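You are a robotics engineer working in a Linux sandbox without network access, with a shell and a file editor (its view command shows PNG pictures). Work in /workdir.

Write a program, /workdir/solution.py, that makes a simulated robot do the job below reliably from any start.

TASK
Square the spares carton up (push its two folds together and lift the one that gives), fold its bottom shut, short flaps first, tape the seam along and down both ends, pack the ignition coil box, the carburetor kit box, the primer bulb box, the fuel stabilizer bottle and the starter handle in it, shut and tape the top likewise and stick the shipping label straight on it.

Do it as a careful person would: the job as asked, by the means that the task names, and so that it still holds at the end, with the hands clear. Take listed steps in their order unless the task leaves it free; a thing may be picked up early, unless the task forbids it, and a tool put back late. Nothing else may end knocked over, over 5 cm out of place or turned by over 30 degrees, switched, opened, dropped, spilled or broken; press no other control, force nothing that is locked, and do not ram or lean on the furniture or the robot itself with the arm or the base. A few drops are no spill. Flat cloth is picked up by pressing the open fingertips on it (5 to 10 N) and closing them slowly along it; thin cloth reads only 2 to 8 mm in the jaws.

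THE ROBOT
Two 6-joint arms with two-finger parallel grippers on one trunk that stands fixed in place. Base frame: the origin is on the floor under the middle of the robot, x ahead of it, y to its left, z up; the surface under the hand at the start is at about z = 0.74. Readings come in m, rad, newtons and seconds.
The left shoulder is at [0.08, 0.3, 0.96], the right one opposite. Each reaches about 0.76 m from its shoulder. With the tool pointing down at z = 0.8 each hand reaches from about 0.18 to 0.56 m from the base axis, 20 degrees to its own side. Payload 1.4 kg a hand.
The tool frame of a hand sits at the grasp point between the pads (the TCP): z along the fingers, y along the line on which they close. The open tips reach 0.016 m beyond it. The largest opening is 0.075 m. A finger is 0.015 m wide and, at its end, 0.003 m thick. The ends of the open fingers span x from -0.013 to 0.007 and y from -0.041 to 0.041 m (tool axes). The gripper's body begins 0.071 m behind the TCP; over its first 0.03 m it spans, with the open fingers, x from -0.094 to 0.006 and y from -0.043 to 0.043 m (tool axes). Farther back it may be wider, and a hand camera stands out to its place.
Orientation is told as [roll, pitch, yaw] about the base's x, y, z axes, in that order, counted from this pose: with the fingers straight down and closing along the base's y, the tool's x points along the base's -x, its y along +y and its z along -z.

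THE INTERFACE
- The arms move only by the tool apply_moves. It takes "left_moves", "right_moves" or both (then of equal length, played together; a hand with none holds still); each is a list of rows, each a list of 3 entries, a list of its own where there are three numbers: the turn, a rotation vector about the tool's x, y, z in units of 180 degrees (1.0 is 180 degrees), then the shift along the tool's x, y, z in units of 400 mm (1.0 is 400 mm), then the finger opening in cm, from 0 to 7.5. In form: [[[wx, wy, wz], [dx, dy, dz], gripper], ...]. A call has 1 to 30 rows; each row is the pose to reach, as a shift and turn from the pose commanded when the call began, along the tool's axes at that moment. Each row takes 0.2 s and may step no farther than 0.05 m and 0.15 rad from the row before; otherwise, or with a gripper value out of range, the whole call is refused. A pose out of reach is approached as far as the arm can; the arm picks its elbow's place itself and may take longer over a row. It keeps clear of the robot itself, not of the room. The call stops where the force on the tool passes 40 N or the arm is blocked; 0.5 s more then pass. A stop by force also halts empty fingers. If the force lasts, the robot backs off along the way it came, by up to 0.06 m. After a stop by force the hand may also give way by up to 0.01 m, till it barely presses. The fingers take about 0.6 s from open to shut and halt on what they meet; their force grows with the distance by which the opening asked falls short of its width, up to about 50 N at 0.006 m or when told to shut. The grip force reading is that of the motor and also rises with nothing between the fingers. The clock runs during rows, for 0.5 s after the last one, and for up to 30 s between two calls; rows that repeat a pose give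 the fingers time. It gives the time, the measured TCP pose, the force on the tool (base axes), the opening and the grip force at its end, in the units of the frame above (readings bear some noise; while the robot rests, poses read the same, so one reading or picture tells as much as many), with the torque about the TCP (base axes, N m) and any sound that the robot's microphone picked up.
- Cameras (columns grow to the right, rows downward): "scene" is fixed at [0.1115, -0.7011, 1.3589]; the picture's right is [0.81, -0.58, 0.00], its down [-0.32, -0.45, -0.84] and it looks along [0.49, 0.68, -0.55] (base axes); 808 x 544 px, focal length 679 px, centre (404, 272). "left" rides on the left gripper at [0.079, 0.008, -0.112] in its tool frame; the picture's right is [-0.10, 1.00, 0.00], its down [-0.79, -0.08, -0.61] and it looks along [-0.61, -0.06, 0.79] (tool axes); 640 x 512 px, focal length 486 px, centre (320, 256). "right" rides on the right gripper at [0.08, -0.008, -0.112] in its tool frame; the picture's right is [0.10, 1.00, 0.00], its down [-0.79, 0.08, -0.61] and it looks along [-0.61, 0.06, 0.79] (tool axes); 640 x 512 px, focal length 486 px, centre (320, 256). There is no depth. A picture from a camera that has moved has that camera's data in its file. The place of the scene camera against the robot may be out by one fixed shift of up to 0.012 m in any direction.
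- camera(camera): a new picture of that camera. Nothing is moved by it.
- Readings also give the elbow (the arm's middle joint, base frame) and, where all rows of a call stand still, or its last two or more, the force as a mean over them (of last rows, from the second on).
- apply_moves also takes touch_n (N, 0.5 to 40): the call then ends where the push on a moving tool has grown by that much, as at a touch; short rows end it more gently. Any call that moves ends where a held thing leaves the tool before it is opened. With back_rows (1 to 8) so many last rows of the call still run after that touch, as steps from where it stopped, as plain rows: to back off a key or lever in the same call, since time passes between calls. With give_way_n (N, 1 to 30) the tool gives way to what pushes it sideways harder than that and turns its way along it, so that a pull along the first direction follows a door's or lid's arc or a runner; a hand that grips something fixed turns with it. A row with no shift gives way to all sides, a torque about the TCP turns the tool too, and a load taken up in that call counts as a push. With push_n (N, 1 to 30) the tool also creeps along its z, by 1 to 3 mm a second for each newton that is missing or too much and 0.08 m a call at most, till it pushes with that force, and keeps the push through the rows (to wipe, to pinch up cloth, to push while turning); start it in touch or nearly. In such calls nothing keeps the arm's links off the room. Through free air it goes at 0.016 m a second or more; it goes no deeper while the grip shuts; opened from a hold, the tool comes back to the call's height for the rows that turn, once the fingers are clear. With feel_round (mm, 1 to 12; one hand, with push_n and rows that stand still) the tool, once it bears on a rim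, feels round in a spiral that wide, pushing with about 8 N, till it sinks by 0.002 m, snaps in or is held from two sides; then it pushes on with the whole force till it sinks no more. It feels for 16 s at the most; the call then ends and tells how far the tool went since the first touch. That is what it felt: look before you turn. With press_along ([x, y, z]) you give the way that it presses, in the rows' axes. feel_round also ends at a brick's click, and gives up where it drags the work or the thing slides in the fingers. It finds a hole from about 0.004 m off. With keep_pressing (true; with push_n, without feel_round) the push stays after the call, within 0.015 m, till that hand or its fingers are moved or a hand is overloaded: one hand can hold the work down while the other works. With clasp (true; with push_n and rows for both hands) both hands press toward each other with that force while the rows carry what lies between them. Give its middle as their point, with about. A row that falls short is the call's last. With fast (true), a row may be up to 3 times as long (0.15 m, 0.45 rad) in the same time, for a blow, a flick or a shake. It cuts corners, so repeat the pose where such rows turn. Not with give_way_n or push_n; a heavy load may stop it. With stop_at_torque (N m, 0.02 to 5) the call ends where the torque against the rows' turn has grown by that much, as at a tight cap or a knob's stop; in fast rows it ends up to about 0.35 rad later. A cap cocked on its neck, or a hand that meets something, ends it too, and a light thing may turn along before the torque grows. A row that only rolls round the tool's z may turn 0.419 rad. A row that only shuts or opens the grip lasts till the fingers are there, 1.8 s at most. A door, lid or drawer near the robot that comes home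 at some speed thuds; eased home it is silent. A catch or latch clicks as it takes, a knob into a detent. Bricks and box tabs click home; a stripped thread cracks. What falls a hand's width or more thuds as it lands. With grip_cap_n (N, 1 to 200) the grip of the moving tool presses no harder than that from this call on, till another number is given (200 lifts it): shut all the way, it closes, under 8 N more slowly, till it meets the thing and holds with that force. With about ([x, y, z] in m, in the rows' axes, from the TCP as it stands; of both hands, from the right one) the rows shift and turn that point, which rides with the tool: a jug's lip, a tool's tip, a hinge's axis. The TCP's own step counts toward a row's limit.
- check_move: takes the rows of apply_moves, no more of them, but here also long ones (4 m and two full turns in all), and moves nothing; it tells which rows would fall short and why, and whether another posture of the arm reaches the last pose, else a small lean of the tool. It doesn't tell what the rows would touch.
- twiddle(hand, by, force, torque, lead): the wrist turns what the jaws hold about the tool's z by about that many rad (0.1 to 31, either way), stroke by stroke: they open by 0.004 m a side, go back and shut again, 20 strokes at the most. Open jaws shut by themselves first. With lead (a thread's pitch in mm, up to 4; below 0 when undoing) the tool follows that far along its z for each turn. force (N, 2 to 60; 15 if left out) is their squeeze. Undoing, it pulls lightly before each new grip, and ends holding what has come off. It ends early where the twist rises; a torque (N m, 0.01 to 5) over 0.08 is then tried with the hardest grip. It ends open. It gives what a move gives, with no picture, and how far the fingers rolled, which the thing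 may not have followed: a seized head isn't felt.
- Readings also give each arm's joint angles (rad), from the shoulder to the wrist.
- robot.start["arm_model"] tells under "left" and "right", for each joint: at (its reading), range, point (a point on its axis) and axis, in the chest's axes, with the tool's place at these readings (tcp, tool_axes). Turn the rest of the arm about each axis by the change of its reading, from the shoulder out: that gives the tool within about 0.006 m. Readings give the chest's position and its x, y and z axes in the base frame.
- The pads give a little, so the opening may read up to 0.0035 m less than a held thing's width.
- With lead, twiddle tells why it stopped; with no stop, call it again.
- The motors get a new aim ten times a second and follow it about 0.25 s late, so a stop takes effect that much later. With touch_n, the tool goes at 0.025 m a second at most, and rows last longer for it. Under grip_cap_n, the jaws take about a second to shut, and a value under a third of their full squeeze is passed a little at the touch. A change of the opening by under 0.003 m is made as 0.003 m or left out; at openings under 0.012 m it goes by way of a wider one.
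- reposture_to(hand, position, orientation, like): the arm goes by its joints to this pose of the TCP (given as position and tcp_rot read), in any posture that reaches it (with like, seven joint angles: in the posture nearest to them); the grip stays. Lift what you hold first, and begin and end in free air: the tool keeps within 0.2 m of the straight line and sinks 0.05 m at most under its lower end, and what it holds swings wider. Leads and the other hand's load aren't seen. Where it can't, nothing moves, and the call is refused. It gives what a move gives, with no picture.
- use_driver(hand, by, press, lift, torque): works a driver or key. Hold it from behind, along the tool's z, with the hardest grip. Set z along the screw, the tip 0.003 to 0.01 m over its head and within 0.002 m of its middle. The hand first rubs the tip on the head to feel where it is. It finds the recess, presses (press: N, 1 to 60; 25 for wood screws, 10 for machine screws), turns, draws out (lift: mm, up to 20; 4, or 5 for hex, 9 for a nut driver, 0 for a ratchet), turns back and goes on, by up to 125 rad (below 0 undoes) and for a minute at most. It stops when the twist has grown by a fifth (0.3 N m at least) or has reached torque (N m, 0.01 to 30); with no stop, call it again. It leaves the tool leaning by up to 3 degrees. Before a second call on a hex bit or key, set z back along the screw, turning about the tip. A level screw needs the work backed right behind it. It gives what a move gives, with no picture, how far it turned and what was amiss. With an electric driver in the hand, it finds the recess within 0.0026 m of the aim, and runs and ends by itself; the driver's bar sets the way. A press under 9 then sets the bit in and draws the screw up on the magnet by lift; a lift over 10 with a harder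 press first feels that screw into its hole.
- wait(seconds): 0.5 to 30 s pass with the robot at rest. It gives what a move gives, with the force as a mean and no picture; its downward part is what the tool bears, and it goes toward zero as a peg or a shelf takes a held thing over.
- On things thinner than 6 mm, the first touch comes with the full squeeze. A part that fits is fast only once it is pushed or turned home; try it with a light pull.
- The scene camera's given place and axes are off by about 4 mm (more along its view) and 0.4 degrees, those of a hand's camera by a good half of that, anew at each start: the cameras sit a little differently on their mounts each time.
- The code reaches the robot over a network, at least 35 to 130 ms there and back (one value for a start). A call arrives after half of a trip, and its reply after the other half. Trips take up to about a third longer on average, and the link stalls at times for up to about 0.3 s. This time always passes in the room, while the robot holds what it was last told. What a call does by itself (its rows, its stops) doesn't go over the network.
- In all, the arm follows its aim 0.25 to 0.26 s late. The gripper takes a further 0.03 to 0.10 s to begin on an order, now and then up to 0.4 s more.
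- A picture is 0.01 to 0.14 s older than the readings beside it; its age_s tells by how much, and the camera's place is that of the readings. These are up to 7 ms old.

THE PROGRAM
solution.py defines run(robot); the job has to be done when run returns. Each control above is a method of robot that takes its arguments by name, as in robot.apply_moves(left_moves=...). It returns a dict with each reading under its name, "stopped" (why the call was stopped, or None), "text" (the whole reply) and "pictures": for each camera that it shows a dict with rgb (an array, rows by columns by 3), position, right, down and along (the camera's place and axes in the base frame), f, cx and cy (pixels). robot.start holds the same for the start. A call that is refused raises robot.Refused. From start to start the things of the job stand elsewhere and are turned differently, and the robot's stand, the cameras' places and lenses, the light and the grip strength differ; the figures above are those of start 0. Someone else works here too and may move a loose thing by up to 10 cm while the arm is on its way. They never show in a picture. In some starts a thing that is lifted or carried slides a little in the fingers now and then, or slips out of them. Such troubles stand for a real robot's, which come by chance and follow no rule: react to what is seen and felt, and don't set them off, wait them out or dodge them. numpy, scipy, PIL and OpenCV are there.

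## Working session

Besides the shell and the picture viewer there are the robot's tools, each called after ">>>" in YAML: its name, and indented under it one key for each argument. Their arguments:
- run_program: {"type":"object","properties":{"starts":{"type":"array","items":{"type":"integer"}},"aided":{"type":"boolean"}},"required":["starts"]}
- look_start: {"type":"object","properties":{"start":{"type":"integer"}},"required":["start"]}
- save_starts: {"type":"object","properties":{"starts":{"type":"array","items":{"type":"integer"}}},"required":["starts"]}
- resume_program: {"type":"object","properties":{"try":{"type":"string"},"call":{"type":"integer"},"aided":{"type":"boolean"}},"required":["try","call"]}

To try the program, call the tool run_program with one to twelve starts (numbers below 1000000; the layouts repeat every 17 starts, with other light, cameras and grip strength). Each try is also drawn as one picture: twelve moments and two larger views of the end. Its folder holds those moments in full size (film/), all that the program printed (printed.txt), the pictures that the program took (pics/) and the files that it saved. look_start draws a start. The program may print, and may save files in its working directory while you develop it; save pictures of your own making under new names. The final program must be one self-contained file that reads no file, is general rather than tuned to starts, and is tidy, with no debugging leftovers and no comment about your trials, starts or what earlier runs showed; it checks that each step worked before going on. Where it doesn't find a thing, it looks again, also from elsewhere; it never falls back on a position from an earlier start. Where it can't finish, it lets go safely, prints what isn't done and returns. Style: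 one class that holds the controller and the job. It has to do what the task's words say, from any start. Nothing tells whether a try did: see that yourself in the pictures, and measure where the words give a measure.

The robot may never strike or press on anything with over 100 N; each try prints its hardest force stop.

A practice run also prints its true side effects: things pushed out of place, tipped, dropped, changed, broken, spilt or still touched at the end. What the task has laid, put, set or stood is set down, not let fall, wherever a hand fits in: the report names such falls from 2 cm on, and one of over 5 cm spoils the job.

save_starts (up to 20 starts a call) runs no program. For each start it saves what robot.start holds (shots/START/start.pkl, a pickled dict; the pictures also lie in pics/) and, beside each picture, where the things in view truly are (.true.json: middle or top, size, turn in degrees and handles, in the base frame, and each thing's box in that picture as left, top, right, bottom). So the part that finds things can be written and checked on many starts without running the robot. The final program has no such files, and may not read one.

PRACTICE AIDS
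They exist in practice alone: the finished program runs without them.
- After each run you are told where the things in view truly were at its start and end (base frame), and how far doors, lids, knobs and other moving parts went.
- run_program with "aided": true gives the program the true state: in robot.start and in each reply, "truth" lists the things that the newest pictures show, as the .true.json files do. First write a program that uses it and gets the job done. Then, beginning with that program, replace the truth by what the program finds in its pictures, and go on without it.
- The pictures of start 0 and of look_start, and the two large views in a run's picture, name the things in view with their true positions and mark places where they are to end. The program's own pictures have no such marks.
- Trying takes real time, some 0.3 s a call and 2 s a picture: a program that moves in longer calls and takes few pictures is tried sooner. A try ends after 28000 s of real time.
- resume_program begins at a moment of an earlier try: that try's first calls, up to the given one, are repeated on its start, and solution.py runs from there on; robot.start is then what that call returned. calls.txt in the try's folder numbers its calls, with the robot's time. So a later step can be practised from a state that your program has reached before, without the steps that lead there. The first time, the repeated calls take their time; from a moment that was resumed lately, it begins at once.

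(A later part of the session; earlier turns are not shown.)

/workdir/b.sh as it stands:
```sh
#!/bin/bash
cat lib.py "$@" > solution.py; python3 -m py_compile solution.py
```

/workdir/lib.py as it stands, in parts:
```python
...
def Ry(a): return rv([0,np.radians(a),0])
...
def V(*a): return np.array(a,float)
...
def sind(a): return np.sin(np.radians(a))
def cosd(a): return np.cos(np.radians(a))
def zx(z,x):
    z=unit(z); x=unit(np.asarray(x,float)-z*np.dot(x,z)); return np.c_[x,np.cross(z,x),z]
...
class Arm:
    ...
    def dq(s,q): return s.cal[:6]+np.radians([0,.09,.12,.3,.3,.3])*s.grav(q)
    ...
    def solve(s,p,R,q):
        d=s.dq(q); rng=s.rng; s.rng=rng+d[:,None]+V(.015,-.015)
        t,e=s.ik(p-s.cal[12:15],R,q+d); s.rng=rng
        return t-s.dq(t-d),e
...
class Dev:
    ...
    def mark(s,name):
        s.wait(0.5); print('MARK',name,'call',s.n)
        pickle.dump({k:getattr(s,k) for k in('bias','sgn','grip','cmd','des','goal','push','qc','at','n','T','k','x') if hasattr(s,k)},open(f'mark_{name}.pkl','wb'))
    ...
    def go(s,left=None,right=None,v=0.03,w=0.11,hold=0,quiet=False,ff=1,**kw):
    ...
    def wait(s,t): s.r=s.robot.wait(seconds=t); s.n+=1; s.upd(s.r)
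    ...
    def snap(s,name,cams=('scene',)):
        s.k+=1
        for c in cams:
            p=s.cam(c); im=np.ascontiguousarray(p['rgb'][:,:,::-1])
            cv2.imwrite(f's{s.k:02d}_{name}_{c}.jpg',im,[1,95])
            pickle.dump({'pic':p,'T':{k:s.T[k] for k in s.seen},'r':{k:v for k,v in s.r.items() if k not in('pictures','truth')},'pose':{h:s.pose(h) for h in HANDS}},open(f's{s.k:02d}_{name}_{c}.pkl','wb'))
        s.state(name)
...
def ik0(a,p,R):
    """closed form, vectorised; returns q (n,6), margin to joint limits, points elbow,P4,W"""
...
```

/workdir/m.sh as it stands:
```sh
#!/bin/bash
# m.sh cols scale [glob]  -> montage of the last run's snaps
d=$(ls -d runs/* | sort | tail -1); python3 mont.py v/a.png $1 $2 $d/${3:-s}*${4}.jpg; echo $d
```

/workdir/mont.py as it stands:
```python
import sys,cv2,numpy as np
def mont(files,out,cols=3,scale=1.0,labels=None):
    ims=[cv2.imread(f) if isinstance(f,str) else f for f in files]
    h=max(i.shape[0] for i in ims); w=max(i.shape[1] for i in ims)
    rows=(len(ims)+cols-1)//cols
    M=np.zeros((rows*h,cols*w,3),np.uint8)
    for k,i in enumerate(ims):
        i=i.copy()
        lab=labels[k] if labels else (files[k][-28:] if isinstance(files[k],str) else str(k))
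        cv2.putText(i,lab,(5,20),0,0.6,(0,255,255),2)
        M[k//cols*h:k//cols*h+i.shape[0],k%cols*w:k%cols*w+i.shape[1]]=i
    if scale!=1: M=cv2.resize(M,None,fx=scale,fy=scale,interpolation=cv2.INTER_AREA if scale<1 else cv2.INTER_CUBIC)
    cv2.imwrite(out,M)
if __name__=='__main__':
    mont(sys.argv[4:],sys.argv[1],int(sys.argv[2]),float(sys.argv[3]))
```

View /workdir/v/a.png

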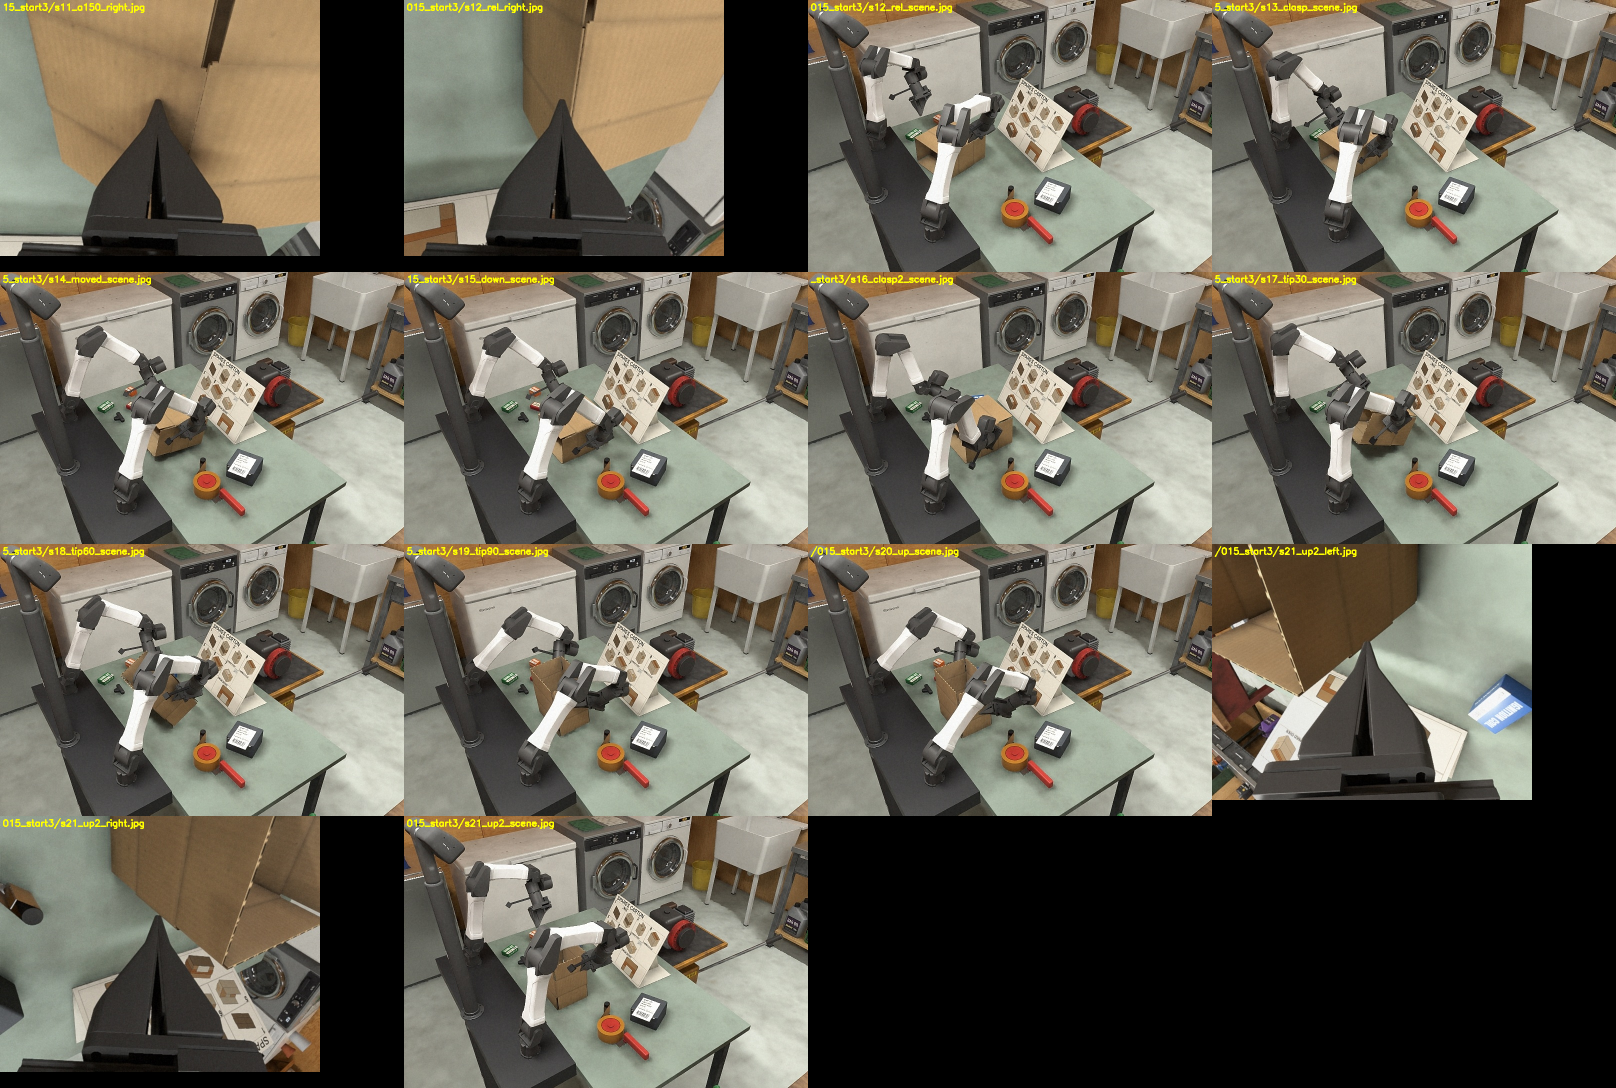

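```bash
cd /workdir
cat >> lib.py <<'E'
def tipat(tip,R,g=0,F=0*UP): return (tip-0.016*R[:,2]+0.003*R[:,0],R,g,F)
E
cat > e8.py <<'E'
def run(robot):
    d=Dev(robot,3,'/workdir/runs/015_start3/mark_up.pkl')
    M=V(.355,.0335,.912); X=V(1,0,0); Y=V(0,1,0)
    def short(a,r=.045,off=.005):
        out={}
        for h,s in(('left',1),('right',-1)):
            i=-s*Y; lean=np.interp(a,[0,90,140],[35,22,12]); R=zx(i*sind(lean)-UP*cosd(lean),-X)
            out[h]=tipat(M-.0035*UP-i*.107+r*(i*sind(a)+UP*cosd(a))+off*(-i*cosd(a)+UP*sind(a))-.025*X,R)
        return out
    def path(f,As,**kw): L=[f(a,**kw) for a in As]; return {h:[l[h] for l in L] for h in L[0]}
    d.go(**short(0,off=.03)); d.go(**short(0),v=.01); d.snap('s0',['left'])
    d.go(**path(short,range(10,91,10)),v=.01); d.snap('s90',['left','scene'])
    d.go(**path(short,range(80,-1,-10)),v=.01); d.snap('r90',['left'])
    d.go(**path(short,range(10,121,10)),v=.01); d.snap('s120',['left'])
    d.go(**path(short,range(110,39,-10)),v=.01); d.snap('r120',['left'])
    d.go(**path(short,range(50,141,10)),v=.01); d.snap('s140',['left','scene'])
    d.go(**path(short,range(130,59,-10)),v=.01); d.snap('r140',['left'])
    d.go(**{h:(d.goal[h][0]+.06*UP+s*.03*Y,) for h,s in(('left',1),('right',-1))}); d.snap('done',['left','right','scene']); d.mark('short')
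E
./b.sh e8.py
```

```text
(no output)
```

>>> resume_program:
  try: "015_start3"
  call: 87
  aided: true

```text
start 3: the program ran to its end; ended at 114 s after 22 calls; force stops 0; side effects: none; picture: runs/016_start3/film.png
truly, at the start (base frame, m): spares carton middle [0.357, 0.124, 0.742], turned -76.0 degrees; ignition coil box middle [0.568, 0.298, 0.758], turned -24.0 degrees; spares carton inside top [0.316, 0.114, 0.818], turned -76.0 degrees; carburetor kit box middle [0.275, 0.443, 0.752], turned 23.0 degrees; primer bulb box middle [0.443, 0.494, 0.756], turned -74.0 degrees; fuel stabilizer bottle middle [0.397, 0.355, 0.753], turned -61.0 degrees; starter handle middle [0.289, 0.322, 0.75], turned -93.0 degrees; shipping label middle [0.549, -0.338, 0.815], turned -63.0 degrees; spares carton back bottom flap middle [0.308, -0.042, 0.751], turned to 0.0 degrees (shut 90.0, open 0.0); spares carton right bottom flap middle [0.319, -0.071, 0.744], turned to -0.0 degrees (shut 90.0, open 0.0); spares carton front bottom flap middle [0.273, 0.103, 0.742], turned to 0.0 degrees (shut 90.0, open 0.0); spares carton back wall middle [0.392, -0.022, 0.751], turned to 178.0 degrees (shut 90.0, open 0.0); spares carton left bottom flap middle [0.27, 0.134, 0.748], turned to 0.0 degrees (shut 90.0, open 0.0); spares carton right wall middle [0.399, -0.052, 0.744], turned to 2.0 degrees (shut 90.0, open 0.0); spares carton left wall middle [0.35, 0.153, 0.748], turned to 2.0 degrees (shut 90.0, open 0.0); spares carton back top flap middle [0.476, -0.002, 0.751], turned to 0.0 degrees (shut 90.0, open 0.0)
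truly, at the end (base frame, m): spares carton middle [0.279, 0.037, 0.864], turned -90.0 degrees; ignition coil box middle [0.568, 0.298, 0.758], turned -24.0 degrees; spares carton inside top [0.356, 0.037, 0.906], turned -90.0 degrees; carburetor kit box middle [0.275, 0.443, 0.752], turned 23.0 degrees; primer bulb box middle [0.443, 0.494, 0.756], turned -74.0 degrees; fuel stabilizer bottle middle [0.397, 0.355, 0.753], turned -61.0 degrees; shipping label middle [0.549, -0.338, 0.815], turned -63.0 degrees; spares carton left bottom flap middle [0.355, 0.108, 0.927], turned to 60.9 degrees (shut 90.0, open 0.0); spares carton right bottom flap middle [0.357, -0.041, 0.929], turned to 57.0 degrees (shut 90.0, open 0.0); spares carton front bottom flap middle [0.28, 0.037, 0.95], turned to 0.1 degrees (shut 90.0, open 0.0); spares carton left wall middle [0.356, 0.141, 0.864], turned to 88.1 degrees (shut 90.0, open 0.0); spares carton right wall middle [0.356, -0.073, 0.864], turned to 88.1 degrees (shut 90.0, open 0.0); spares carton back bottom flap middle [0.433, 0.032, 0.95], turned to 0.0 degrees (shut 90.0, open 0.0); spares carton back wall middle [0.433, 0.032, 0.864], turned to 91.9 degrees (shut 90.0, open 0.0); spares carton left top flap middle [0.356, 0.14, 0.782], turned to 1.3 degrees (shut 90.0, open 0.0); spares carton right top flap middle [0.356, -0.073, 0.782], turned to -0.0 degrees (shut 90.0, open 0.0)
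truly, parts that move: spares carton back bottom flap turns from 90 (shut) to 0 (open) degrees: 0 at the start, 0 to 0 on the way, 0 at the end; spares carton right bottom flap turns from 90 (shut) to 0 (open) degrees: -0 at the start, -0 to 110.7 on the way, 57 at the end; spares carton front bottom flap turns from 90 (shut) to 0 (open) degrees: 0 at the start, 0 to 0.1 on the way, 0.1 at the end; spares carton back wall turns from 90 (shut) to 0 (open) degrees: 178 at the start, 45 to 178 on the way, 91.9 at the end; spares carton left bottom flap turns from 90 (shut) to 0 (open) degrees: 0 at the start, 0 to 118 on the way, 60.9 at the end; spares carton right wall turns from 90 (shut) to 0 (open) degrees: 2 at the start, 2 to 135 on the way, 88.1 at the end; spares carton left wall turns from 90 (shut) to 0 (open) degrees: 2 at the start, 2 to 135 on the way, 88.1 at the end; spares carton back top flap turns from 90 (shut) to 0 (open) degrees: 0 at the start, -0.1 to 0.6 on the way, 0.2 at the end
```

```bash
cd /workdir; cat $(./m.sh 4 0.5)/log.txt | cut -c1-125
```

```text
 #88 t=95.3 l p [0.326 0.18  0.963] e [-1.1  0.4 -3.3] deg [-0.   0.4  0.1] F [1.1, 0.3, 0.0] w 0.0 q [0.08 0.17 1.83 1.11 0.
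 #88 t=95.3 r p [ 0.327 -0.111  0.966] e [-0.3  1.4 -0.7] deg [0.  0.5 0. ] F [1.1, -0.1, 0.7] w 0.0 q [0.3  0.12 1.86 0.93 0
 #89 t=96.5 l p [0.326 0.154 0.964] e [-0.9 -1.1 -2.9] deg [-0.2  0.6 -0. ] F [0.3, 0.5, 0.5] w 0.0 q [0.16 0.17 1.83 1.06 0.
 #89 t=96.5 r p [ 0.325 -0.087  0.968] e [-1.9  0.6  1.1] deg [-0.1  0.7  0.1] F [-2.2, -1.0, -0.2] w 0.0 q [0.38 0.13 1.83 0
== s0 #90 carton [0.278, 0.032, 0.864] -90.0 90  kbf=0 ktf=0 kw=89 fbf=0 lbf=0 ltf=1 lw=90 rbf=0 rtf=0 rw=90
 #91 t=98.9 l p [0.326 0.107 0.936] e [-0.9  5.9  7.3] deg [ 0.8 -0.5  0.2] F [0.6, 2.4, 5.1] w 0.0 q [0.41 0.23 1.79 0.97 1.
 #91 t=98.9 r p [ 0.327 -0.04   0.936] e [-0.4 -5.3  7.6] deg [-0.4 -0.2 -0.3] F [-1.5, -2.9, 4.1] w 0.0 q [0.59 0.28 1.7  0.
== s90 #93 carton [0.279, 0.033, 0.864] -90.0 90  kbf=0 ktf=0 kw=90 fbf=0 ftf=0 lbf=72 ltf=1 lw=89 rbf=70 rtf=0 rw=89
 #94 t=101.5 l p [0.328 0.154 0.964] e [ 0.8 -0.2 -2.7] deg [0.1 0.  0.2] F [1.5, -0.7, 0.4] w 0.0 q [0.16 0.16 1.83 1.05 0.9
 #94 t=101.5 r p [ 0.327 -0.089  0.965] e [ 0.2 -1.4 -1.9] deg [-0.3  0.1 -0.1] F [2.0, 0.9, 1.2] w 0.0 q [0.37 0.13 1.84 0.8
== r90 #95 carton [0.279, 0.033, 0.864] -90.0 90  kbf=0 ktf=0 kw=90 fbf=0 ftf=0 lbf=35 ltf=1 lw=89 rbf=34 rtf=0 rw=89
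 #96 t=104.5 l p [0.326 0.099 0.915] e [-0.9 -4.8  9.5] deg [-1.6 -0.3  0. ] F [0.6, 0.0, 4.0] w 0.0 q [0.46 0.28 1.79 0.94 1
 #96 t=104.5 r p [ 0.326 -0.031  0.919] e [-1.3  5.9 13.6] deg [ 2.2 -0.3 -0.1] F [-0.7, 0.8, 4.6] w 0.0 q [0.64 0.34 1.68 0.
== s120 #97 carton [0.279, 0.034, 0.864] -90.0 90  kbf=0 ktf=0 kw=90 fbf=0 ftf=0 lbf=100 ltf=1 lw=89 rbf=93 rtf=0 rw=89
 #98 t=106.9 l p [0.329 0.123 0.959] e [ 1.6 -0.6 -1.4] deg [-0.  0.  0.] F [1.0, -1.2, 0.4] w 0.0 q [0.3  0.19 1.78 1.02 1.0
 #98 t=106.9 r p [ 0.327 -0.058  0.957] e [ 0.4 -1.8 -2.9] deg [-0.3  0.3 -0.2] F [2.0, 1.3, -0.3] w 0.0 q [0.5  0.2  1.76 0.
== r120 #99 carton [0.279, 0.034, 0.864] -90.0 90  kbf=0 ktf=0 kw=90 fbf=0 ftf=0 lbf=50 ltf=1 lw=89 rbf=47 rtf=0 rw=89
 #100 t=109.5 l p [0.327 0.103 0.901] e [ 0.3 -8.5  8. ] deg [-2.4 -0.4  0.1] F [-0.7, 0.2, 4.1] w 0.0 q [0.47 0.31 1.8  0.92
 #100 t=109.5 r p [ 0.327 -0.032  0.905] e [ 0.  11.9 12.1] deg [ 3.6 -0.1  0. ] F [-0.9, 0.7, 3.0] w 0.0 q [0.65 0.37 1.68 0
== s140 #102 carton [0.279, 0.036, 0.864] -90.0 90  kbf=0 kw=91 fbf=0 ftf=1 lbf=118 ltf=1 lw=88 rbf=110 rtf=0 rw=88
 #103 t=111.9 l p [0.329 0.11  0.948] e [ 1.5 -0.8 -2.1] deg [ 0.  -0.2 -0. ] F [0.5, -1.3, -0.5] w 0.0 q [0.36 0.21 1.78 0.9
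 #103 t=111.9 r p [ 0.328 -0.046  0.947] e [ 1.3 -1.8 -3. ] deg [-0.5  0.4 -0.2] F [1.5, 0.6, 0.3] w 0.0 q [0.55 0.25 1.72 0.
== r140 #104 carton [0.279, 0.037, 0.864] -90.0 90  kbf=0 kw=91 fbf=0 ftf=0 lbf=60 ltf=1 lw=88 rbf=57 rtf=0 rw=88
 #105 t=113.1 l p [0.327 0.14  1.007] e [ 0.  -1.4 -2.3] deg [0.3 0.4 0.1] F [-0.1, 0.0, 0.2] w 0.0 q [0.27 0.18 1.58 1.26 1.
 #105 t=113.1 r p [ 0.329 -0.075  1.007] e [ 1.8 -1.3 -2.3] deg [-0.2  0.2 -0.1] F [1.0, -0.3, -1.0] w 0.0 q [0.47 0.19 1.56 
== done #108 carton [0.279, 0.037, 0.864] -90.0 90  kbf=0 kw=91 fbf=0 lbf=60 ltf=1 lw=88 rbf=57 rtf=0 rw=88
MARK short call 109
```

View /workdir/v/a.png

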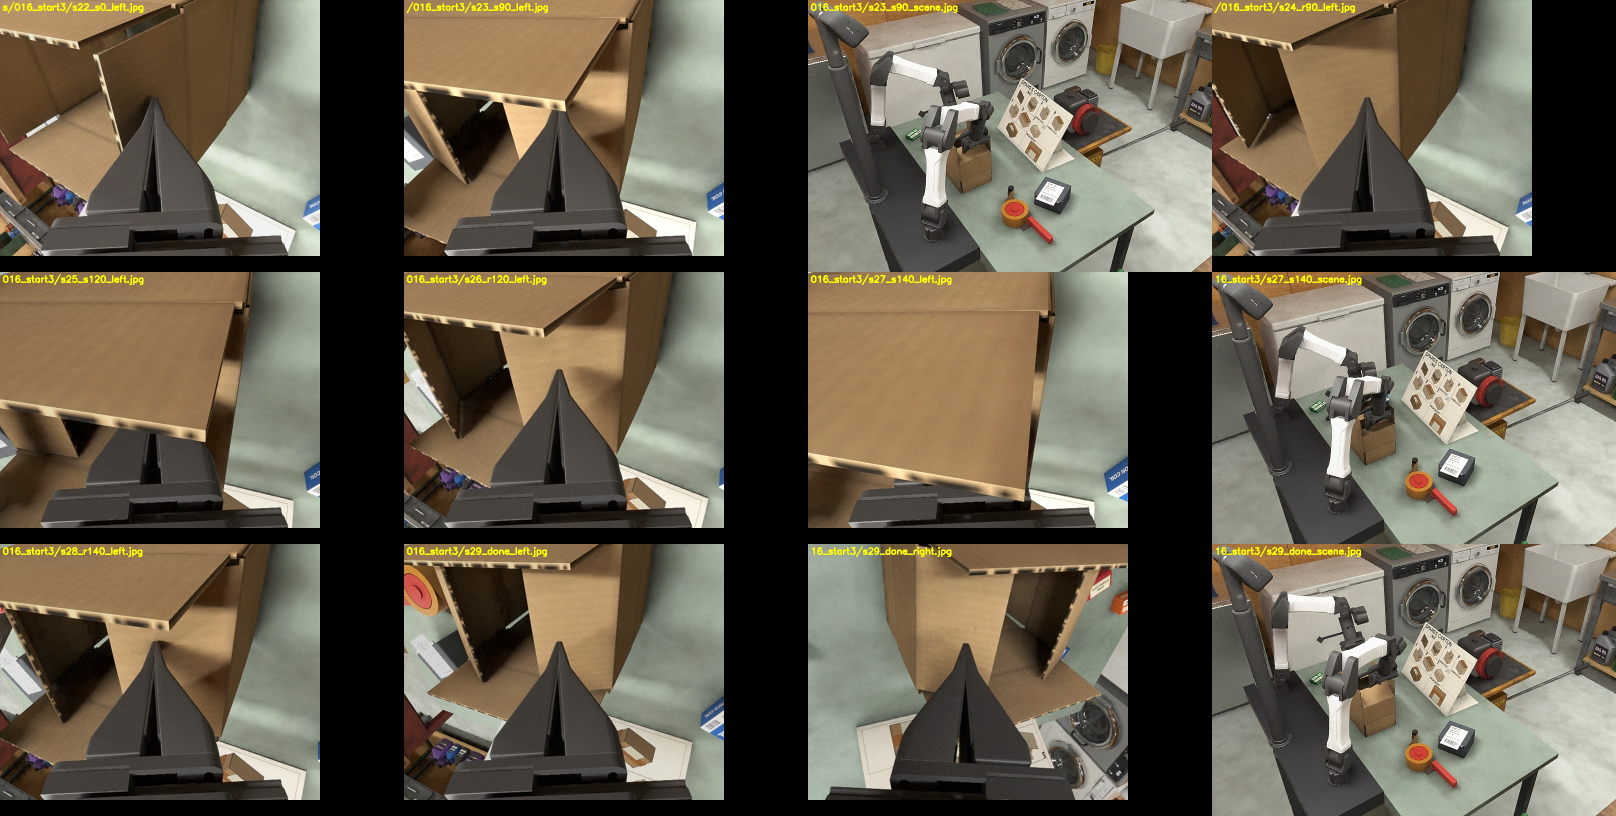

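```bash
cd /workdir
cat > e9.py <<'E'
def run(robot):
    d=Dev(robot,3,'/workdir/runs/016_start3/mark_short.pkl')
    M=V(.356,.0345,.912); X=V(1,0,0); Y=V(0,1,0)
    def short(a,r=.045,off=.005,F=0):
        out={}
        for h,s in(('left',1),('right',-1)):
            i=-s*Y; lean=np.interp(a,[0,90,140],[35,22,8]); R=zx(i*sind(lean)-UP*cosd(lean),-X); n=-i*cosd(a)+UP*sind(a)
            out[h]=tipat(M-.0035*UP-i*.107+r*(i*sind(a)+UP*cosd(a))+off*n-.025*X,R,0,-F*n)
        return out
    def path(f,As,**kw): L=[f(a,**kw) for a in As]; return {h:[l[h] for l in L] for h in L[0]}
    d.go(**short(50)); d.go(**path(short,range(60,151,10),F=5),v=.01); d.snap('s150',['left'])
    d.go(**path(short,range(140,59,-10)),v=.01); d.snap('r150',['left'])
    d.go(**path(short,range(70,151,10),F=5),v=.01); d.snap('s150',['left']); d.wait(10)
    d.go(**path(short,range(140,59,-10)),v=.01); d.snap('r150h',['left'])
    d.go(**{h:(d.goal[h][0]+.07*UP+s*.03*Y,) for h,s in(('left',1),('right',-1))}); d.mark('short')
    def long(a,r=.06,off=.011,F=0,up=0):
        out={}
        for h,s in(('left',1),('right',-1)):
            i=s*X; R=zx(-s*Y*sind(35)-UP*cosd(35),-X); n=-i*cosd(a)+UP*sind(a)
            out[h]=tipat(M-i*.077+r*(i*sind(a)+UP*cosd(a))-i*cosd(a)*off+UP*sind(a)*.004+up*UP+s*.01*Y,R,0,-F*n)
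        return out
    d.go(**long(0,off=.04,up=.04)); d.go(**long(0,off=.04)); d.go(**long(0,off=.02),v=.01); d.snap('l0',['right','scene'])
    for a in (20,40,60,75,90):
        d.go(**path(long,[a-10,a],F=min(6,a/8)),v=.008); d.snap(f'l{a}',['right'])
    d.snap('l',['scene','left']); d.mark('long')
E
./b.sh e9.py
```

```text
(no output)
```

>>> resume_program:
  try: "016_start3"
  call: 109
  aided: true

```text
start 3: the program crashed; ended at 142 s after 14 calls; force stops 0; side effects: none; picture: runs/017_start3/film.png
truly, at the start (base frame, m): spares carton middle [0.357, 0.124, 0.742], turned -76.0 degrees; ignition coil box middle [0.568, 0.298, 0.758], turned -24.0 degrees; spares carton inside top [0.316, 0.114, 0.818], turned -76.0 degrees; carburetor kit box middle [0.275, 0.443, 0.752], turned 23.0 degrees; primer bulb box middle [0.443, 0.494, 0.756], turned -74.0 degrees; fuel stabilizer bottle middle [0.397, 0.355, 0.753], turned -61.0 degrees; starter handle middle [0.289, 0.322, 0.75], turned -93.0 degrees; shipping label middle [0.549, -0.338, 0.815], turned -63.0 degrees; spares carton back bottom flap middle [0.308, -0.042, 0.751], turned to 0.0 degrees (shut 90.0, open 0.0); spares carton right bottom flap middle [0.319, -0.071, 0.744], turned to -0.0 degrees (shut 90.0, open 0.0); spares carton front bottom flap middle [0.273, 0.103, 0.742], turned to 0.0 degrees (shut 90.0, open 0.0); spares carton back wall middle [0.392, -0.022, 0.751], turned to 178.0 degrees (shut 90.0, open 0.0); spares carton left bottom flap middle [0.27, 0.134, 0.748], turned to 0.0 degrees (shut 90.0, open 0.0); spares carton right wall middle [0.399, -0.052, 0.744], turned to 2.0 degrees (shut 90.0, open 0.0); spares carton left wall middle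 [0.35, 0.153, 0.748], turned to 2.0 degrees (shut 90.0, open 0.0); spares carton back top flap middle [0.476, -0.002, 0.751], turned to 0.0 degrees (shut 90.0, open 0.0)
truly, at the end (base frame, m): spares carton middle [0.28, 0.037, 0.864], turned -90.0 degrees; ignition coil box middle [0.568, 0.298, 0.758], turned -24.0 degrees; spares carton inside top [0.357, 0.037, 0.906], turned -90.0 degrees; carburetor kit box middle [0.275, 0.443, 0.752], turned 23.0 degrees; primer bulb box middle [0.443, 0.494, 0.756], turned -74.0 degrees; fuel stabilizer bottle middle [0.397, 0.355, 0.753], turned -61.0 degrees; starter handle middle [0.289, 0.322, 0.75], turned -93.0 degrees; shipping label middle [0.549, -0.338, 0.815], turned -63.0 degrees; spares carton back bottom flap middle [0.434, 0.032, 0.95], turned to 0.0 degrees (shut 90.0, open 0.0); spares carton front bottom flap middle [0.28, 0.037, 0.95], turned to 0.1 degrees (shut 90.0, open 0.0); spares carton back wall middle [0.434, 0.032, 0.864], turned to 92.2 degrees (shut 90.0, open 0.0); spares carton right bottom flap middle [0.358, -0.035, 0.906], turned to 93.8 degrees (shut 90.0, open 0.0); spares carton left bottom flap middle [0.355, 0.103, 0.907], turned to 91.1 degrees (shut 90.0, open 0.0); spares carton right wall middle [0.357, -0.073, 0.864], turned to 87.8 degrees (shut 90.0, open 0.0); spares carton left wall middle [0.357, 0.141, 0.864], turned to 87.8 degrees (shut 90.0, open 0.0); spares carton back top flap middle [0.433, 0.032, 0.778], turned to 1.2 degrees (shut 90.0, open 0.0)
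truly, parts that move: spares carton back bottom flap turns from 90 (shut) to 0 (open) degrees: 0 at the start, 0 to 0 on the way, 0 at the end; spares carton right bottom flap turns from 90 (shut) to 0 (open) degrees: -0 at the start, -0 to 154.9 on the way, 93.8 at the end; spares carton front bottom flap turns from 90 (shut) to 0 (open) degrees: 0 at the start, 0 to 0.1 on the way, 0.1 at the end; spares carton back wall turns from 90 (shut) to 0 (open) degrees: 178 at the start, 89.1 to 178 on the way, 92.2 at the end; spares carton left bottom flap turns from 90 (shut) to 0 (open) degrees: 0 at the start, 0 to 150.7 on the way, 91.1 at the end; spares carton right wall turns from 90 (shut) to 0 (open) degrees: 2 at the start, 2 to 90.9 on the way, 87.8 at the end; spares carton left wall turns from 90 (shut) to 0 (open) degrees: 2 at the start, 2 to 90.9 on the way, 87.8 at the end; spares carton back top flap turns from 90 (shut) to 0 (open) degrees: 0 at the start, 0 to 1.2 on the way, 1.2 at the end
Traceback (most recent call last):
  File "solution.py", line 223, in run
    d.go(**long(0,off=.04,up=.04)); d.go(**long(0,off=.04)); d.go(**long(0,off=.02),v=.01); d.snap('l0',['right','scene'])
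                                    ~~~~^^^^^^^^^^^^^^^^^^^
  File "solution.py", line 122, in go
    s.r=s.robot.apply_moves(**args,**kw); s.upd(s.r); s.n+=1
        ~~~~~~~~~~~~~~~~~~~^^^^^^^^^^^^^
Refused: row 2 steps farther than a row can; nothing moved
```

```bash
cd /workdir; cat $(./m.sh 4 0.5)/log.txt | cut -c1-125
```

```text
 #110 t=115.3 l p [0.327 0.115 0.957] e [-1.1 -2.7  1.8] deg [-0.  -0.2  0.2] F [0.5, -0.2, 0.6] w 0.0 q [0.34 0.19 1.78 1.  
 #110 t=115.3 r p [ 0.327 -0.049  0.958] e [-0.9 -0.1  2.5] deg [-0.   0.2  0.1] F [-0.1, -0.1, 0.8] w 0.0 q [0.53 0.22 1.72 
 #111 t=118.5 l p [0.328 0.12  0.889] e [-0.1  2.8  0.7] deg [ 0.7 -0.4 -0.1] F [-1.3, -3.6, 2.0] w 0.0 q [0.48 0.34 1.8  0.9
 #111 t=118.5 r p [ 0.326 -0.054  0.886] e [-1.9 -5.9 -1.6] deg [-0.8  0.6 -0.2] F [-1.7, 3.1, 1.0] w 0.0 q [0.65 0.42 1.67 0
== s150 #112 carton [0.279, 0.037, 0.864] -90.0 90  kw=92 fbf=0 ftf=1 lbf=143 ltf=1 lw=88 rbf=149 rtf=0 rw=88
 #113 t=121.5 l p [0.329 0.112 0.948] e [ 1.4  0.1 -1.7] deg [-0.  -0.2  0.1] F [-1.1, 0.0, -1.0] w 0.0 q [0.35 0.21 1.78 0.9
 #113 t=121.5 r p [ 0.328 -0.046  0.947] e [ 0.1 -2.9 -2.7] deg [-0.5  0.4 -0.2] F [1.6, 2.1, 0.8] w 0.0 q [0.55 0.25 1.72 0.
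== r150 #114 carton [0.28, 0.037, 0.864] -90.0 90  kbf=0 kw=92 fbf=0 lbf=75 ltf=1 lw=88 rbf=78 rtf=0 rw=88
 #115 t=124.5 l p [0.33  0.122 0.889] e [1.9 5.3 0.7] deg [ 1.1 -0.6 -0.4] F [2.3, -3.6, 3.7] w 0.0 q [0.47 0.34 1.79 0.96 1.
 #115 t=124.5 r p [ 0.325 -0.057  0.889] e [-3.4 -8.6  0.8] deg [-1.6  1.  -0. ] F [0.5, 3.3, 3.2] w 0.0 q [0.65 0.42 1.66 0.
== s150 #116 carton [0.28, 0.037, 0.864] -90.0 90  kw=92 fbf=0 ftf=0 lbf=148 ltf=1 lw=87 rbf=153 rtf=0 rw=87
 #118 t=137.9 l p [0.328 0.112 0.945] e [ 0.   0.3 -4.3] deg [ 0.3  0.4 -0.1] F [0.0, -0.7, 0.1] w 0.0 q [0.35 0.22 1.78 0.99
 #118 t=137.9 r p [ 0.329 -0.045  0.947] e [ 0.7 -2.1 -3.1] deg [-0.5  0.2 -0.1] F [0.1, 0.6, 0.0] w 0.0 q [0.55 0.25 1.72 0.
== r150h #119 carton [0.28, 0.037, 0.864] -90.0 90  kbf=0 kw=92 fbf=0 lbf=91 ltf=1 lw=87 rbf=93 rtf=0 rw=87
 #120 t=139.2 l p [0.329 0.141 1.016] e [ 1.2 -1.1 -3.8] deg [ 0.3  0.3 -0.2] F [-0.4, 0.7, -1.5] w 0.0 q [0.27 0.19 1.54 1.3
 #120 t=139.2 r p [ 0.329 -0.075  1.016] e [ 0.9 -2.  -4. ] deg [-0.4  0.5 -0.3] F [-0.2, -0.1, -1.2] w 0.0 q [0.47 0.2  1.52
MARK short call 121
  IKERR right 0.0075
 #122 t=142.0 l p [0.235 0.052 1.025] e [-1.1 -1.3 -0.4] deg [ 0.2  0.6 -0.1] F [1.8, 0.3, 1.0] w 0.0 q [ 0.61 -0.1   1.87  1
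 #122 t=142.0 r p [0.481 0.019 1.029] e [11.4  3.2  4.1] deg [ 2.8 -5.4 -1. ] F [-2.1, -1.4, 0.4] w 0.0 q [0.46 0.93 0.38 1.3
  IKERR right 0.4286
```

View /workdir/v/a.png

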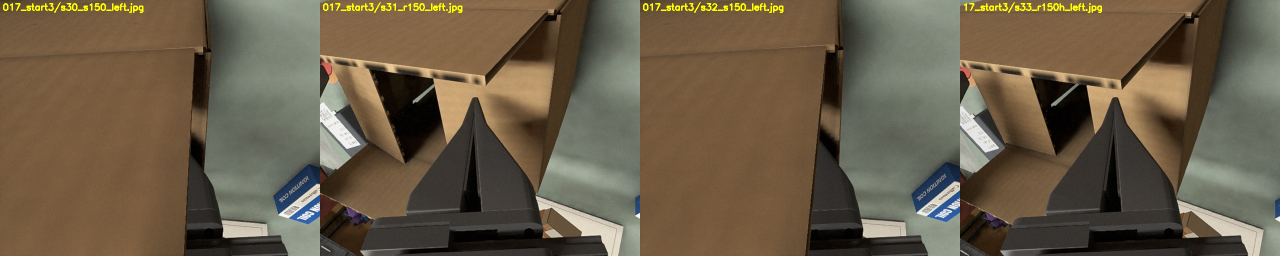

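```bash
cd /workdir
python3 - <<'E'
s=open('/workdir/lib.py').read()
s=s.replace("""        d=s.dq(q); rng=s.rng;""","""        t,m,_=ik0(s,p-s.cal[12:15],R); t=t[0]; r=t-s.dq(t-s.dq(t))
        if m[0,2]>0 and (r>s.rng[:,0]+.015).all() and (r<s.rng[:,1]-.015).all(): return r,0
        d=s.dq(q); rng=s.rng;""")
open('/workdir/lib.py','w').write(s)
E
cat >> lib.py <<'E'
def path(f,As,**kw): L=[f(a,**kw) for a in As]; return {h:[l[h] for l in L] for h in L[0]}
X=V(1,0,0); Y=V(0,1,0)
E
cat > e9.py <<'E'
def run(robot):
    d=Dev(robot,3,'/workdir/runs/017_start3/mark_short.pkl')
    M=V(.357,.0345,.912)
    def long(a,r=.062,off=.011,F=0,up=0,side=0):
        out={}
        for h,s,u in(('left',1,80),('right',-1,65)):
            i=s*X; R=Ry(u-90)@zx(-s*Y*sind(35)-UP*cosd(35),-X); n=-i*cosd(a)+UP*sind(a)
            out[h]=tipat(M-i*.077+r*(i*sind(a)+UP*cosd(a))-i*cosd(a)*off+UP*sind(a)*.004+up*UP+s*(.01+side)*Y,R,0,-F*n)
        return out
    d.go(**long(0,off=.035,up=.04)); d.go(**long(0,off=.035)); d.go(**long(0,off=.02),v=.01); d.snap('l0',['right','scene'])
    for a in (20,40,60,75,90):
        d.go(**path(long,[a-10,a],F=min(5,a/10)),v=.008); d.snap(f'l{a}',['right'])
    d.snap('l',['scene','left']); d.mark('long')
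    for T in (0.5,10,30,30):
        d.wait(T); d.go(**path(long,[80,70,60,50,40]),v=.01); d.snap(f'rel{T}',['right']); d.go(**path(long,[50,60,70,80,90],F=5),v=.01)
E
./b.sh e9.py
```

```text
(no output)
```

>>> resume_program:
  try: "017_start3"
  call: 121
  aided: true

```text
start 3: the program ran to its end; ended at 248 s after 34 calls; force stops 0; side effects: spares carton back is still touched; spares carton back bottom is still touched; spares carton front bottom is still touched; picture: runs/018_start3/film.png
truly, at the start (base frame, m): spares carton middle [0.357, 0.124, 0.742], turned -76.0 degrees; ignition coil box middle [0.568, 0.298, 0.758], turned -24.0 degrees; spares carton inside top [0.316, 0.114, 0.818], turned -76.0 degrees; carburetor kit box middle [0.275, 0.443, 0.752], turned 23.0 degrees; primer bulb box middle [0.443, 0.494, 0.756], turned -74.0 degrees; fuel stabilizer bottle middle [0.397, 0.355, 0.753], turned -61.0 degrees; starter handle middle [0.289, 0.322, 0.75], turned -93.0 degrees; shipping label middle [0.549, -0.338, 0.815], turned -63.0 degrees; spares carton back bottom flap middle [0.308, -0.042, 0.751], turned to 0.0 degrees (shut 90.0, open 0.0); spares carton right bottom flap middle [0.319, -0.071, 0.744], turned to -0.0 degrees (shut 90.0, open 0.0); spares carton front bottom flap middle [0.273, 0.103, 0.742], turned to 0.0 degrees (shut 90.0, open 0.0); spares carton back wall middle [0.392, -0.022, 0.751], turned to 178.0 degrees (shut 90.0, open 0.0); spares carton left bottom flap middle [0.27, 0.134, 0.748], turned to 0.0 degrees (shut 90.0, open 0.0); spares carton right wall middle [0.399, -0.052, 0.744], turned to 2.0 degrees (shut 90.0, open 0.0); spares carton left wall middle [0.35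, 0.153, 0.748], turned to 2.0 degrees (shut 90.0, open 0.0); spares carton back top flap middle [0.476, -0.002, 0.751], turned to 0.0 degrees (shut 90.0, open 0.0)
truly, at the end (base frame, m): spares carton middle [0.282, 0.157, 0.864], turned -152.0 degrees; ignition coil box middle [0.568, 0.298, 0.758], turned -24.0 degrees; spares carton inside top [0.319, 0.089, 0.906], turned -152.0 degrees; carburetor kit box middle [0.275, 0.443, 0.752], turned 23.0 degrees; shipping label middle [0.549, -0.338, 0.815], turned -63.0 degrees; spares carton back bottom flap middle [0.344, 0.028, 0.948], turned to 16.7 degrees (shut 90.0, open 0.0); spares carton back wall middle [0.349, 0.019, 0.864], turned to 92.5 degrees (shut 90.0, open 0.0); spares carton left bottom flap middle [0.376, 0.122, 0.907], turned to 90.8 degrees (shut 90.0, open 0.0); spares carton right bottom flap middle [0.256, 0.054, 0.906], turned to 93.5 degrees (shut 90.0, open 0.0); spares carton front bottom flap middle [0.295, 0.134, 0.94], turned to 43.7 degrees (shut 90.0, open 0.0); spares carton left wall middle [0.41, 0.138, 0.864], turned to 87.5 degrees (shut 90.0, open 0.0); spares carton right wall middle [0.222, 0.038, 0.864], turned to 87.5 degrees (shut 90.0, open 0.0); spares carton back top flap middle [0.347, 0.023, 0.777], turned to 7.2 degrees (shut 90.0, open 0.0); spares carton right top flap middle [0.222, 0.038, 0.781], turned to 0.4 degrees (shut 90.0, open 0.0); red tape gun middle [0.403, -0.347, 0.769], turned 92.0 degrees; leaflet middle [0.759, 0.044, 0.873], turned -93.0 degrees
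truly, parts that move: spares carton back bottom flap turns from 90 (shut) to 0 (open) degrees: 0 at the start, 0 to 42 on the way, 16.7 at the end; spares carton right bottom flap turns from 90 (shut) to 0 (open) degrees: -0 at the start, -0 to 154.9 on the way, 93.5 at the end; spares carton front bottom flap turns from 90 (shut) to 0 (open) degrees: 0 at the start, 0 to 77.8 on the way, 43.7 at the end; spares carton back wall turns from 90 (shut) to 0 (open) degrees: 178 at the start, 89.3 to 178 on the way, 92.5 at the end; spares carton left bottom flap turns from 90 (shut) to 0 (open) degrees: 0 at the start, 0 to 150.7 on the way, 90.8 at the end; spares carton right wall turns from 90 (shut) to 0 (open) degrees: 2 at the start, 2 to 90.7 on the way, 87.5 at the end; spares carton left wall turns from 90 (shut) to 0 (open) degrees: 2 at the start, 2 to 90.7 on the way, 87.5 at the end; spares carton back top flap turns from 90 (shut) to 0 (open) degrees: 0 at the start, -1.7 to 18 on the way, 7.2 at the end
```

```bash
cd /workdir; cat $(./m.sh 4 0.5)/log.txt | cut -c1-125
```

```text
 #122 t=142.0 l p [0.24  0.052 1.026] e [-0.2 -1.7 -0.6] deg [ 0.3  0.6 -0.1] F [1.3, -0.6, 0.5] w 0.0 q [ 0.66 -0.19  1.93  
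 #122 t=142.0 r p [0.459 0.017 1.026] e [-2.2  1.8  1.5] deg [0.1 0.  0.2] F [-2.9, -1.5, -1.1] w 0.0 q [0.54 0.44 1.23 0.74 
 #123 t=143.0 l p [0.239 0.052 0.985] e [-1.2 -2.1 -1.8] deg [ 0.2  0.3 -0.2] F [1.0, -0.4, 1.2] w 0.0 q [ 0.66 -0.2   2.1   
 #123 t=143.0 r p [0.461 0.018 0.987] e [-0.2  2.8  2.2] deg [ 0.1 -0.3  0.4] F [0.2, 0.1, 1.0] w 0.0 q [0.54 0.44 1.39 0.58 
 #124 t=143.9 l p [0.254 0.055 0.985] e [-0.3  0.8 -1.1] deg [ 0.2 -0.2  0.2] F [-1.7, 0.5, -0.9] w 0.0 q [ 0.62 -0.16  2.07 
 #124 t=143.9 r p [0.445 0.016 0.98 ] e [-0.5  0.8 -4.5] deg [-0.3  0.5 -0.2] F [1.2, 0.6, 0.2] w 0.0 q [0.56 0.39 1.48 0.55 
== l0 #126 carton [0.278, 0.037, 0.864] -90.0 90  kbf=0 ktf=1 kw=92 fbf=0 ftf=0 lbf=91 lw=87 rbf=93 rtf=0 rw=87
 #127 t=145.7 l p [0.281 0.052 0.984] e [-5.1 -1.3  0.1] deg [-0.4  0.8 -0.6] F [-4.8, 0.0, 0.1] w 0.0 q [ 0.56 -0.05  1.98  
 #127 t=145.7 r p [0.425 0.012 0.979] e [10.6 -3.2 -3.5] deg [-0.7 -1.4 -1.5] F [5.8, 1.4, 1.0] w 0.0 q [0.59 0.3  1.62 0.47 
== l20 #128 carton [0.279, 0.037, 0.864] -95.0 90  kbf=13 ktf=1 kw=89 fbf=14 ftf=0 lbf=91 lw=90 rbf=93 rtf=0 rw=90
 #129 t=147.1 l p [0.301 0.054 0.975] e [-5.   0.6  0.3] deg [-0.2  1.  -0.4] F [-5.5, 0.6, 2.3] w 0.0 q [0.52 0.02 1.94 0.73
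 #129 t=147.1 r p [0.406 0.012 0.973] e [11.4 -3.   0.5] deg [-0.3 -1.7 -1.4] F [6.4, 0.5, 4.1] w 0.0 q [0.62 0.23 1.73 0.41 
== l40 #130 carton [0.275, 0.042, 0.864] -98.0 90  kbf=25 ktf=0 kw=89 fbf=33 ftf=0 lbf=91 ltf=1 lw=90 rbf=93 rw=90
 #131 t=148.6 l p [0.311 0.056 0.956] e [-11.6   2.6  -2.5] deg [ 0.6  2.6 -0.8] F [-5.8, -0.4, 4.7] w 0.0 q [0.5  0.09 1.94 
 #131 t=148.6 r p [0.397 0.013 0.96 ] e [19.8 -2.8  2.8] deg [-0.3 -3.2 -2.2] F [5.9, -0.4, 4.5] w 0.0 q [0.64 0.2  1.83 0.32
== l60 #132 carton [0.273, 0.042, 0.864] -98.0 90  kbf=36 ktf=-1 kw=89 fbf=54 ftf=2 lbf=91 ltf=1 lw=90 rbf=93 rw=90
 #133 t=149.8 l p [0.315 0.056 0.94 ] e [-17.2   2.5  -4.5] deg [ 0.9  3.6 -1.2] F [-3.5, 0.7, 4.4] w 0.0 q [0.49 0.14 1.96 0
 #133 t=149.8 r p [0.397 0.011 0.949] e [28.7 -4.1  6.7] deg [-0.3 -5.2 -3.9] F [7.3, -0.6, 4.9] w 0.0 q [0.65 0.19 1.9  0.23
== l75 #134 carton [0.268, 0.043, 0.864] -98.0 90  kbf=37 ktf=-1 kw=89 fbf=73 ftf=6 lbf=91 ltf=1 lw=90 rbf=93 rw=90
 #135 t=151.1 l p [0.317 0.055 0.936] e [-19.5   1.6   7.2] deg [ 0.2  3.1 -1.6] F [-5.3, 2.3, 11.0] w 0.0 q [0.48 0.14 1.97 
 #135 t=151.1 r p [0.403 0.011 0.941] e [39.2 -4.5 14.2] deg [ 0.4 -7.6 -5.1] F [5.8, -2.0, 6.6] w 0.0 q [0.65 0.19 1.96 0.13
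== l90 #136 carton [0.269, 0.043, 0.864] -98.0 90  kbf=37 ktf=0 kw=89 fbf=77 ftf=5 lbf=91 ltf=1 lw=90 rbf=93 rw=90
== l #138 carton [0.269, 0.043, 0.864] -98.0 90  kbf=37 ktf=0 kw=89 fbf=77 ftf=5 lbf=91 ltf=1 lw=90 rbf=93 rtf=0 rw=90
MARK long call 139
 #141 t=156.4 l p [0.306 0.052 0.974] e [-0.4 -1.8 -0.1] deg [-0.4 -0.  -0.2] F [1.4, -0.2, 0.6] w 0.0 q [0.52 0.03 1.94 0.71
 #141 t=156.4 r p [0.395 0.013 0.974] e [ 1.  -2.3  1.7] deg [ 0.3 -0.6 -0.3] F [-1.4, -0.4, -0.6] w 0.0 q [0.62 0.22 1.75 0.
== rel0.5 #142 carton [0.251, 0.048, 0.864] -102.0 90  kbf=19 ktf=0 kw=89 fbf=49 ftf=1 lbf=91 ltf=1 lw=90 rbf=93 rtf=0 rw=90
 #143 t=159.3 l p [0.33  0.056 0.943] e [-6.6  2.  14.6] deg [-0.7  0.2 -0.8] F [-5.3, 4.8, 13.7] w 0.0 q [0.47 0.14 1.95 0.6
 #143 t=159.3 r p [0.393 0.008 0.933] e [29.  -6.9  6.8] deg [-0.6 -5.4 -4. ] F [4.2, -0.8, 4.7] w 0.0 q [0.66 0.19 1.97 0.17
 #145 t=172.6 l p [0.306 0.051 0.971] e [ 0.1 -2.3 -3.3] deg [ 0.1  0.3 -0. ] F [1.8, -0.8, 0.0] w 0.0 q [0.52 0.04 1.94 0.7 
 #145 t=172.6 r p [0.396 0.014 0.974] e [ 1.2 -1.6  1.3] deg [ 0.1 -0.3 -0. ] F [-1.9, -0.3, -0.2] w 0.0 q [0.62 0.22 1.74 0.
== rel10 #146 carton [0.24, 0.056, 0.864] -103.0 90  kbf=22 ktf=7 kw=92 fbf=41 ftf=1 lbf=90 ltf=0 lw=87 rbf=93 rtf=0 rw=87
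 #147 t=175.5 l p [0.332 0.058 0.942] e [-5.2  3.9 13.4] deg [ 0.2 -0.4 -0.2] F [-4.9, 3.8, 14.3] w 0.0 q [0.47 0.13 1.96 0.6
 #147 t=175.5 r p [0.391 0.007 0.932] e [27.2 -8.3  5.2] deg [-1.3 -4.6 -4. ] F [5.0, -3.0, 7.8] w 0.0 q [0.66 0.19 1.96 0.19
 #149 t=208.8 l p [0.306 0.053 0.971] e [-0.1 -0.8 -3.3] deg [ 0.2  0.2 -0.1] F [2.4, -0.1, 0.5] w 0.0 q [0.52 0.04 1.94 0.71
 #149 t=208.8 r p [0.395 0.014 0.974] e [ 0.3 -1.3  1.2] deg [ 0.1 -0.1 -0.1] F [-1.4, -0.3, -2.0] w 0.0 q [0.63 0.22 1.74 0.
== rel30 #150 carton [0.232, 0.066, 0.864] -108.0 90  kbf=21 ktf=7 kw=92 fbf=42 ftf=1 lbf=90 ltf=0 lw=87 rbf=93 rtf=0 rw=87
 #151 t=211.6 l p [0.337 0.061 0.925] e [ 0.4  7.  -3.1] deg [ 2.  -0.8  0.4] F [-1.4, 0.6, 7.6] w 0.0 q [0.47 0.16 1.98 0.57
 #151 t=211.6 r p [0.358 0.002 0.916] e [ -5.5 -13.3 -10.2] deg [-3.7  2.4 -0.9] F [0.6, -3.7, 9.1] w 0.0 q [0.68 0.19 1.98 0
 #153 t=245.0 l p [0.307 0.053 0.971] e [ 0.9 -0.3 -3.8] deg [-0.1  0.3  0.1] F [1.1, 0.4, -0.2] w 0.0 q [0.52 0.04 1.95 0.7 
 #153 t=245.0 r p [0.395 0.013 0.974] e [ 0.6 -1.9  1.2] deg [ 0.1 -0.5 -0.2] F [-2.4, -1.5, -1.4] w 0.0 q [0.63 0.22 1.74 0.
== rel30 #154 carton [0.278, 0.15, 0.864] -151.0 90  kbf=17 ktf=7 kw=92 fbf=42 ftf=1 lbf=90 ltf=1 lw=87 rbf=93 rtf=0 rw=87
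 #155 t=247.8 l p [0.337 0.063 0.924] e [ 0.4  9.6 -4.5] deg [ 2.6 -0.7  0.8] F [-0.5, 1.2, 6.2] w 0.0 q [0.47 0.16 1.98 0.58
 #155 t=247.8 r p [0.353 0.006 0.92 ] e [-11.1  -9.5  -6.4] deg [-2.5  3.3  0.2] F [-1.9, -4.9, 11.9] w 0.0 q [0.68 0.18 1.98
```

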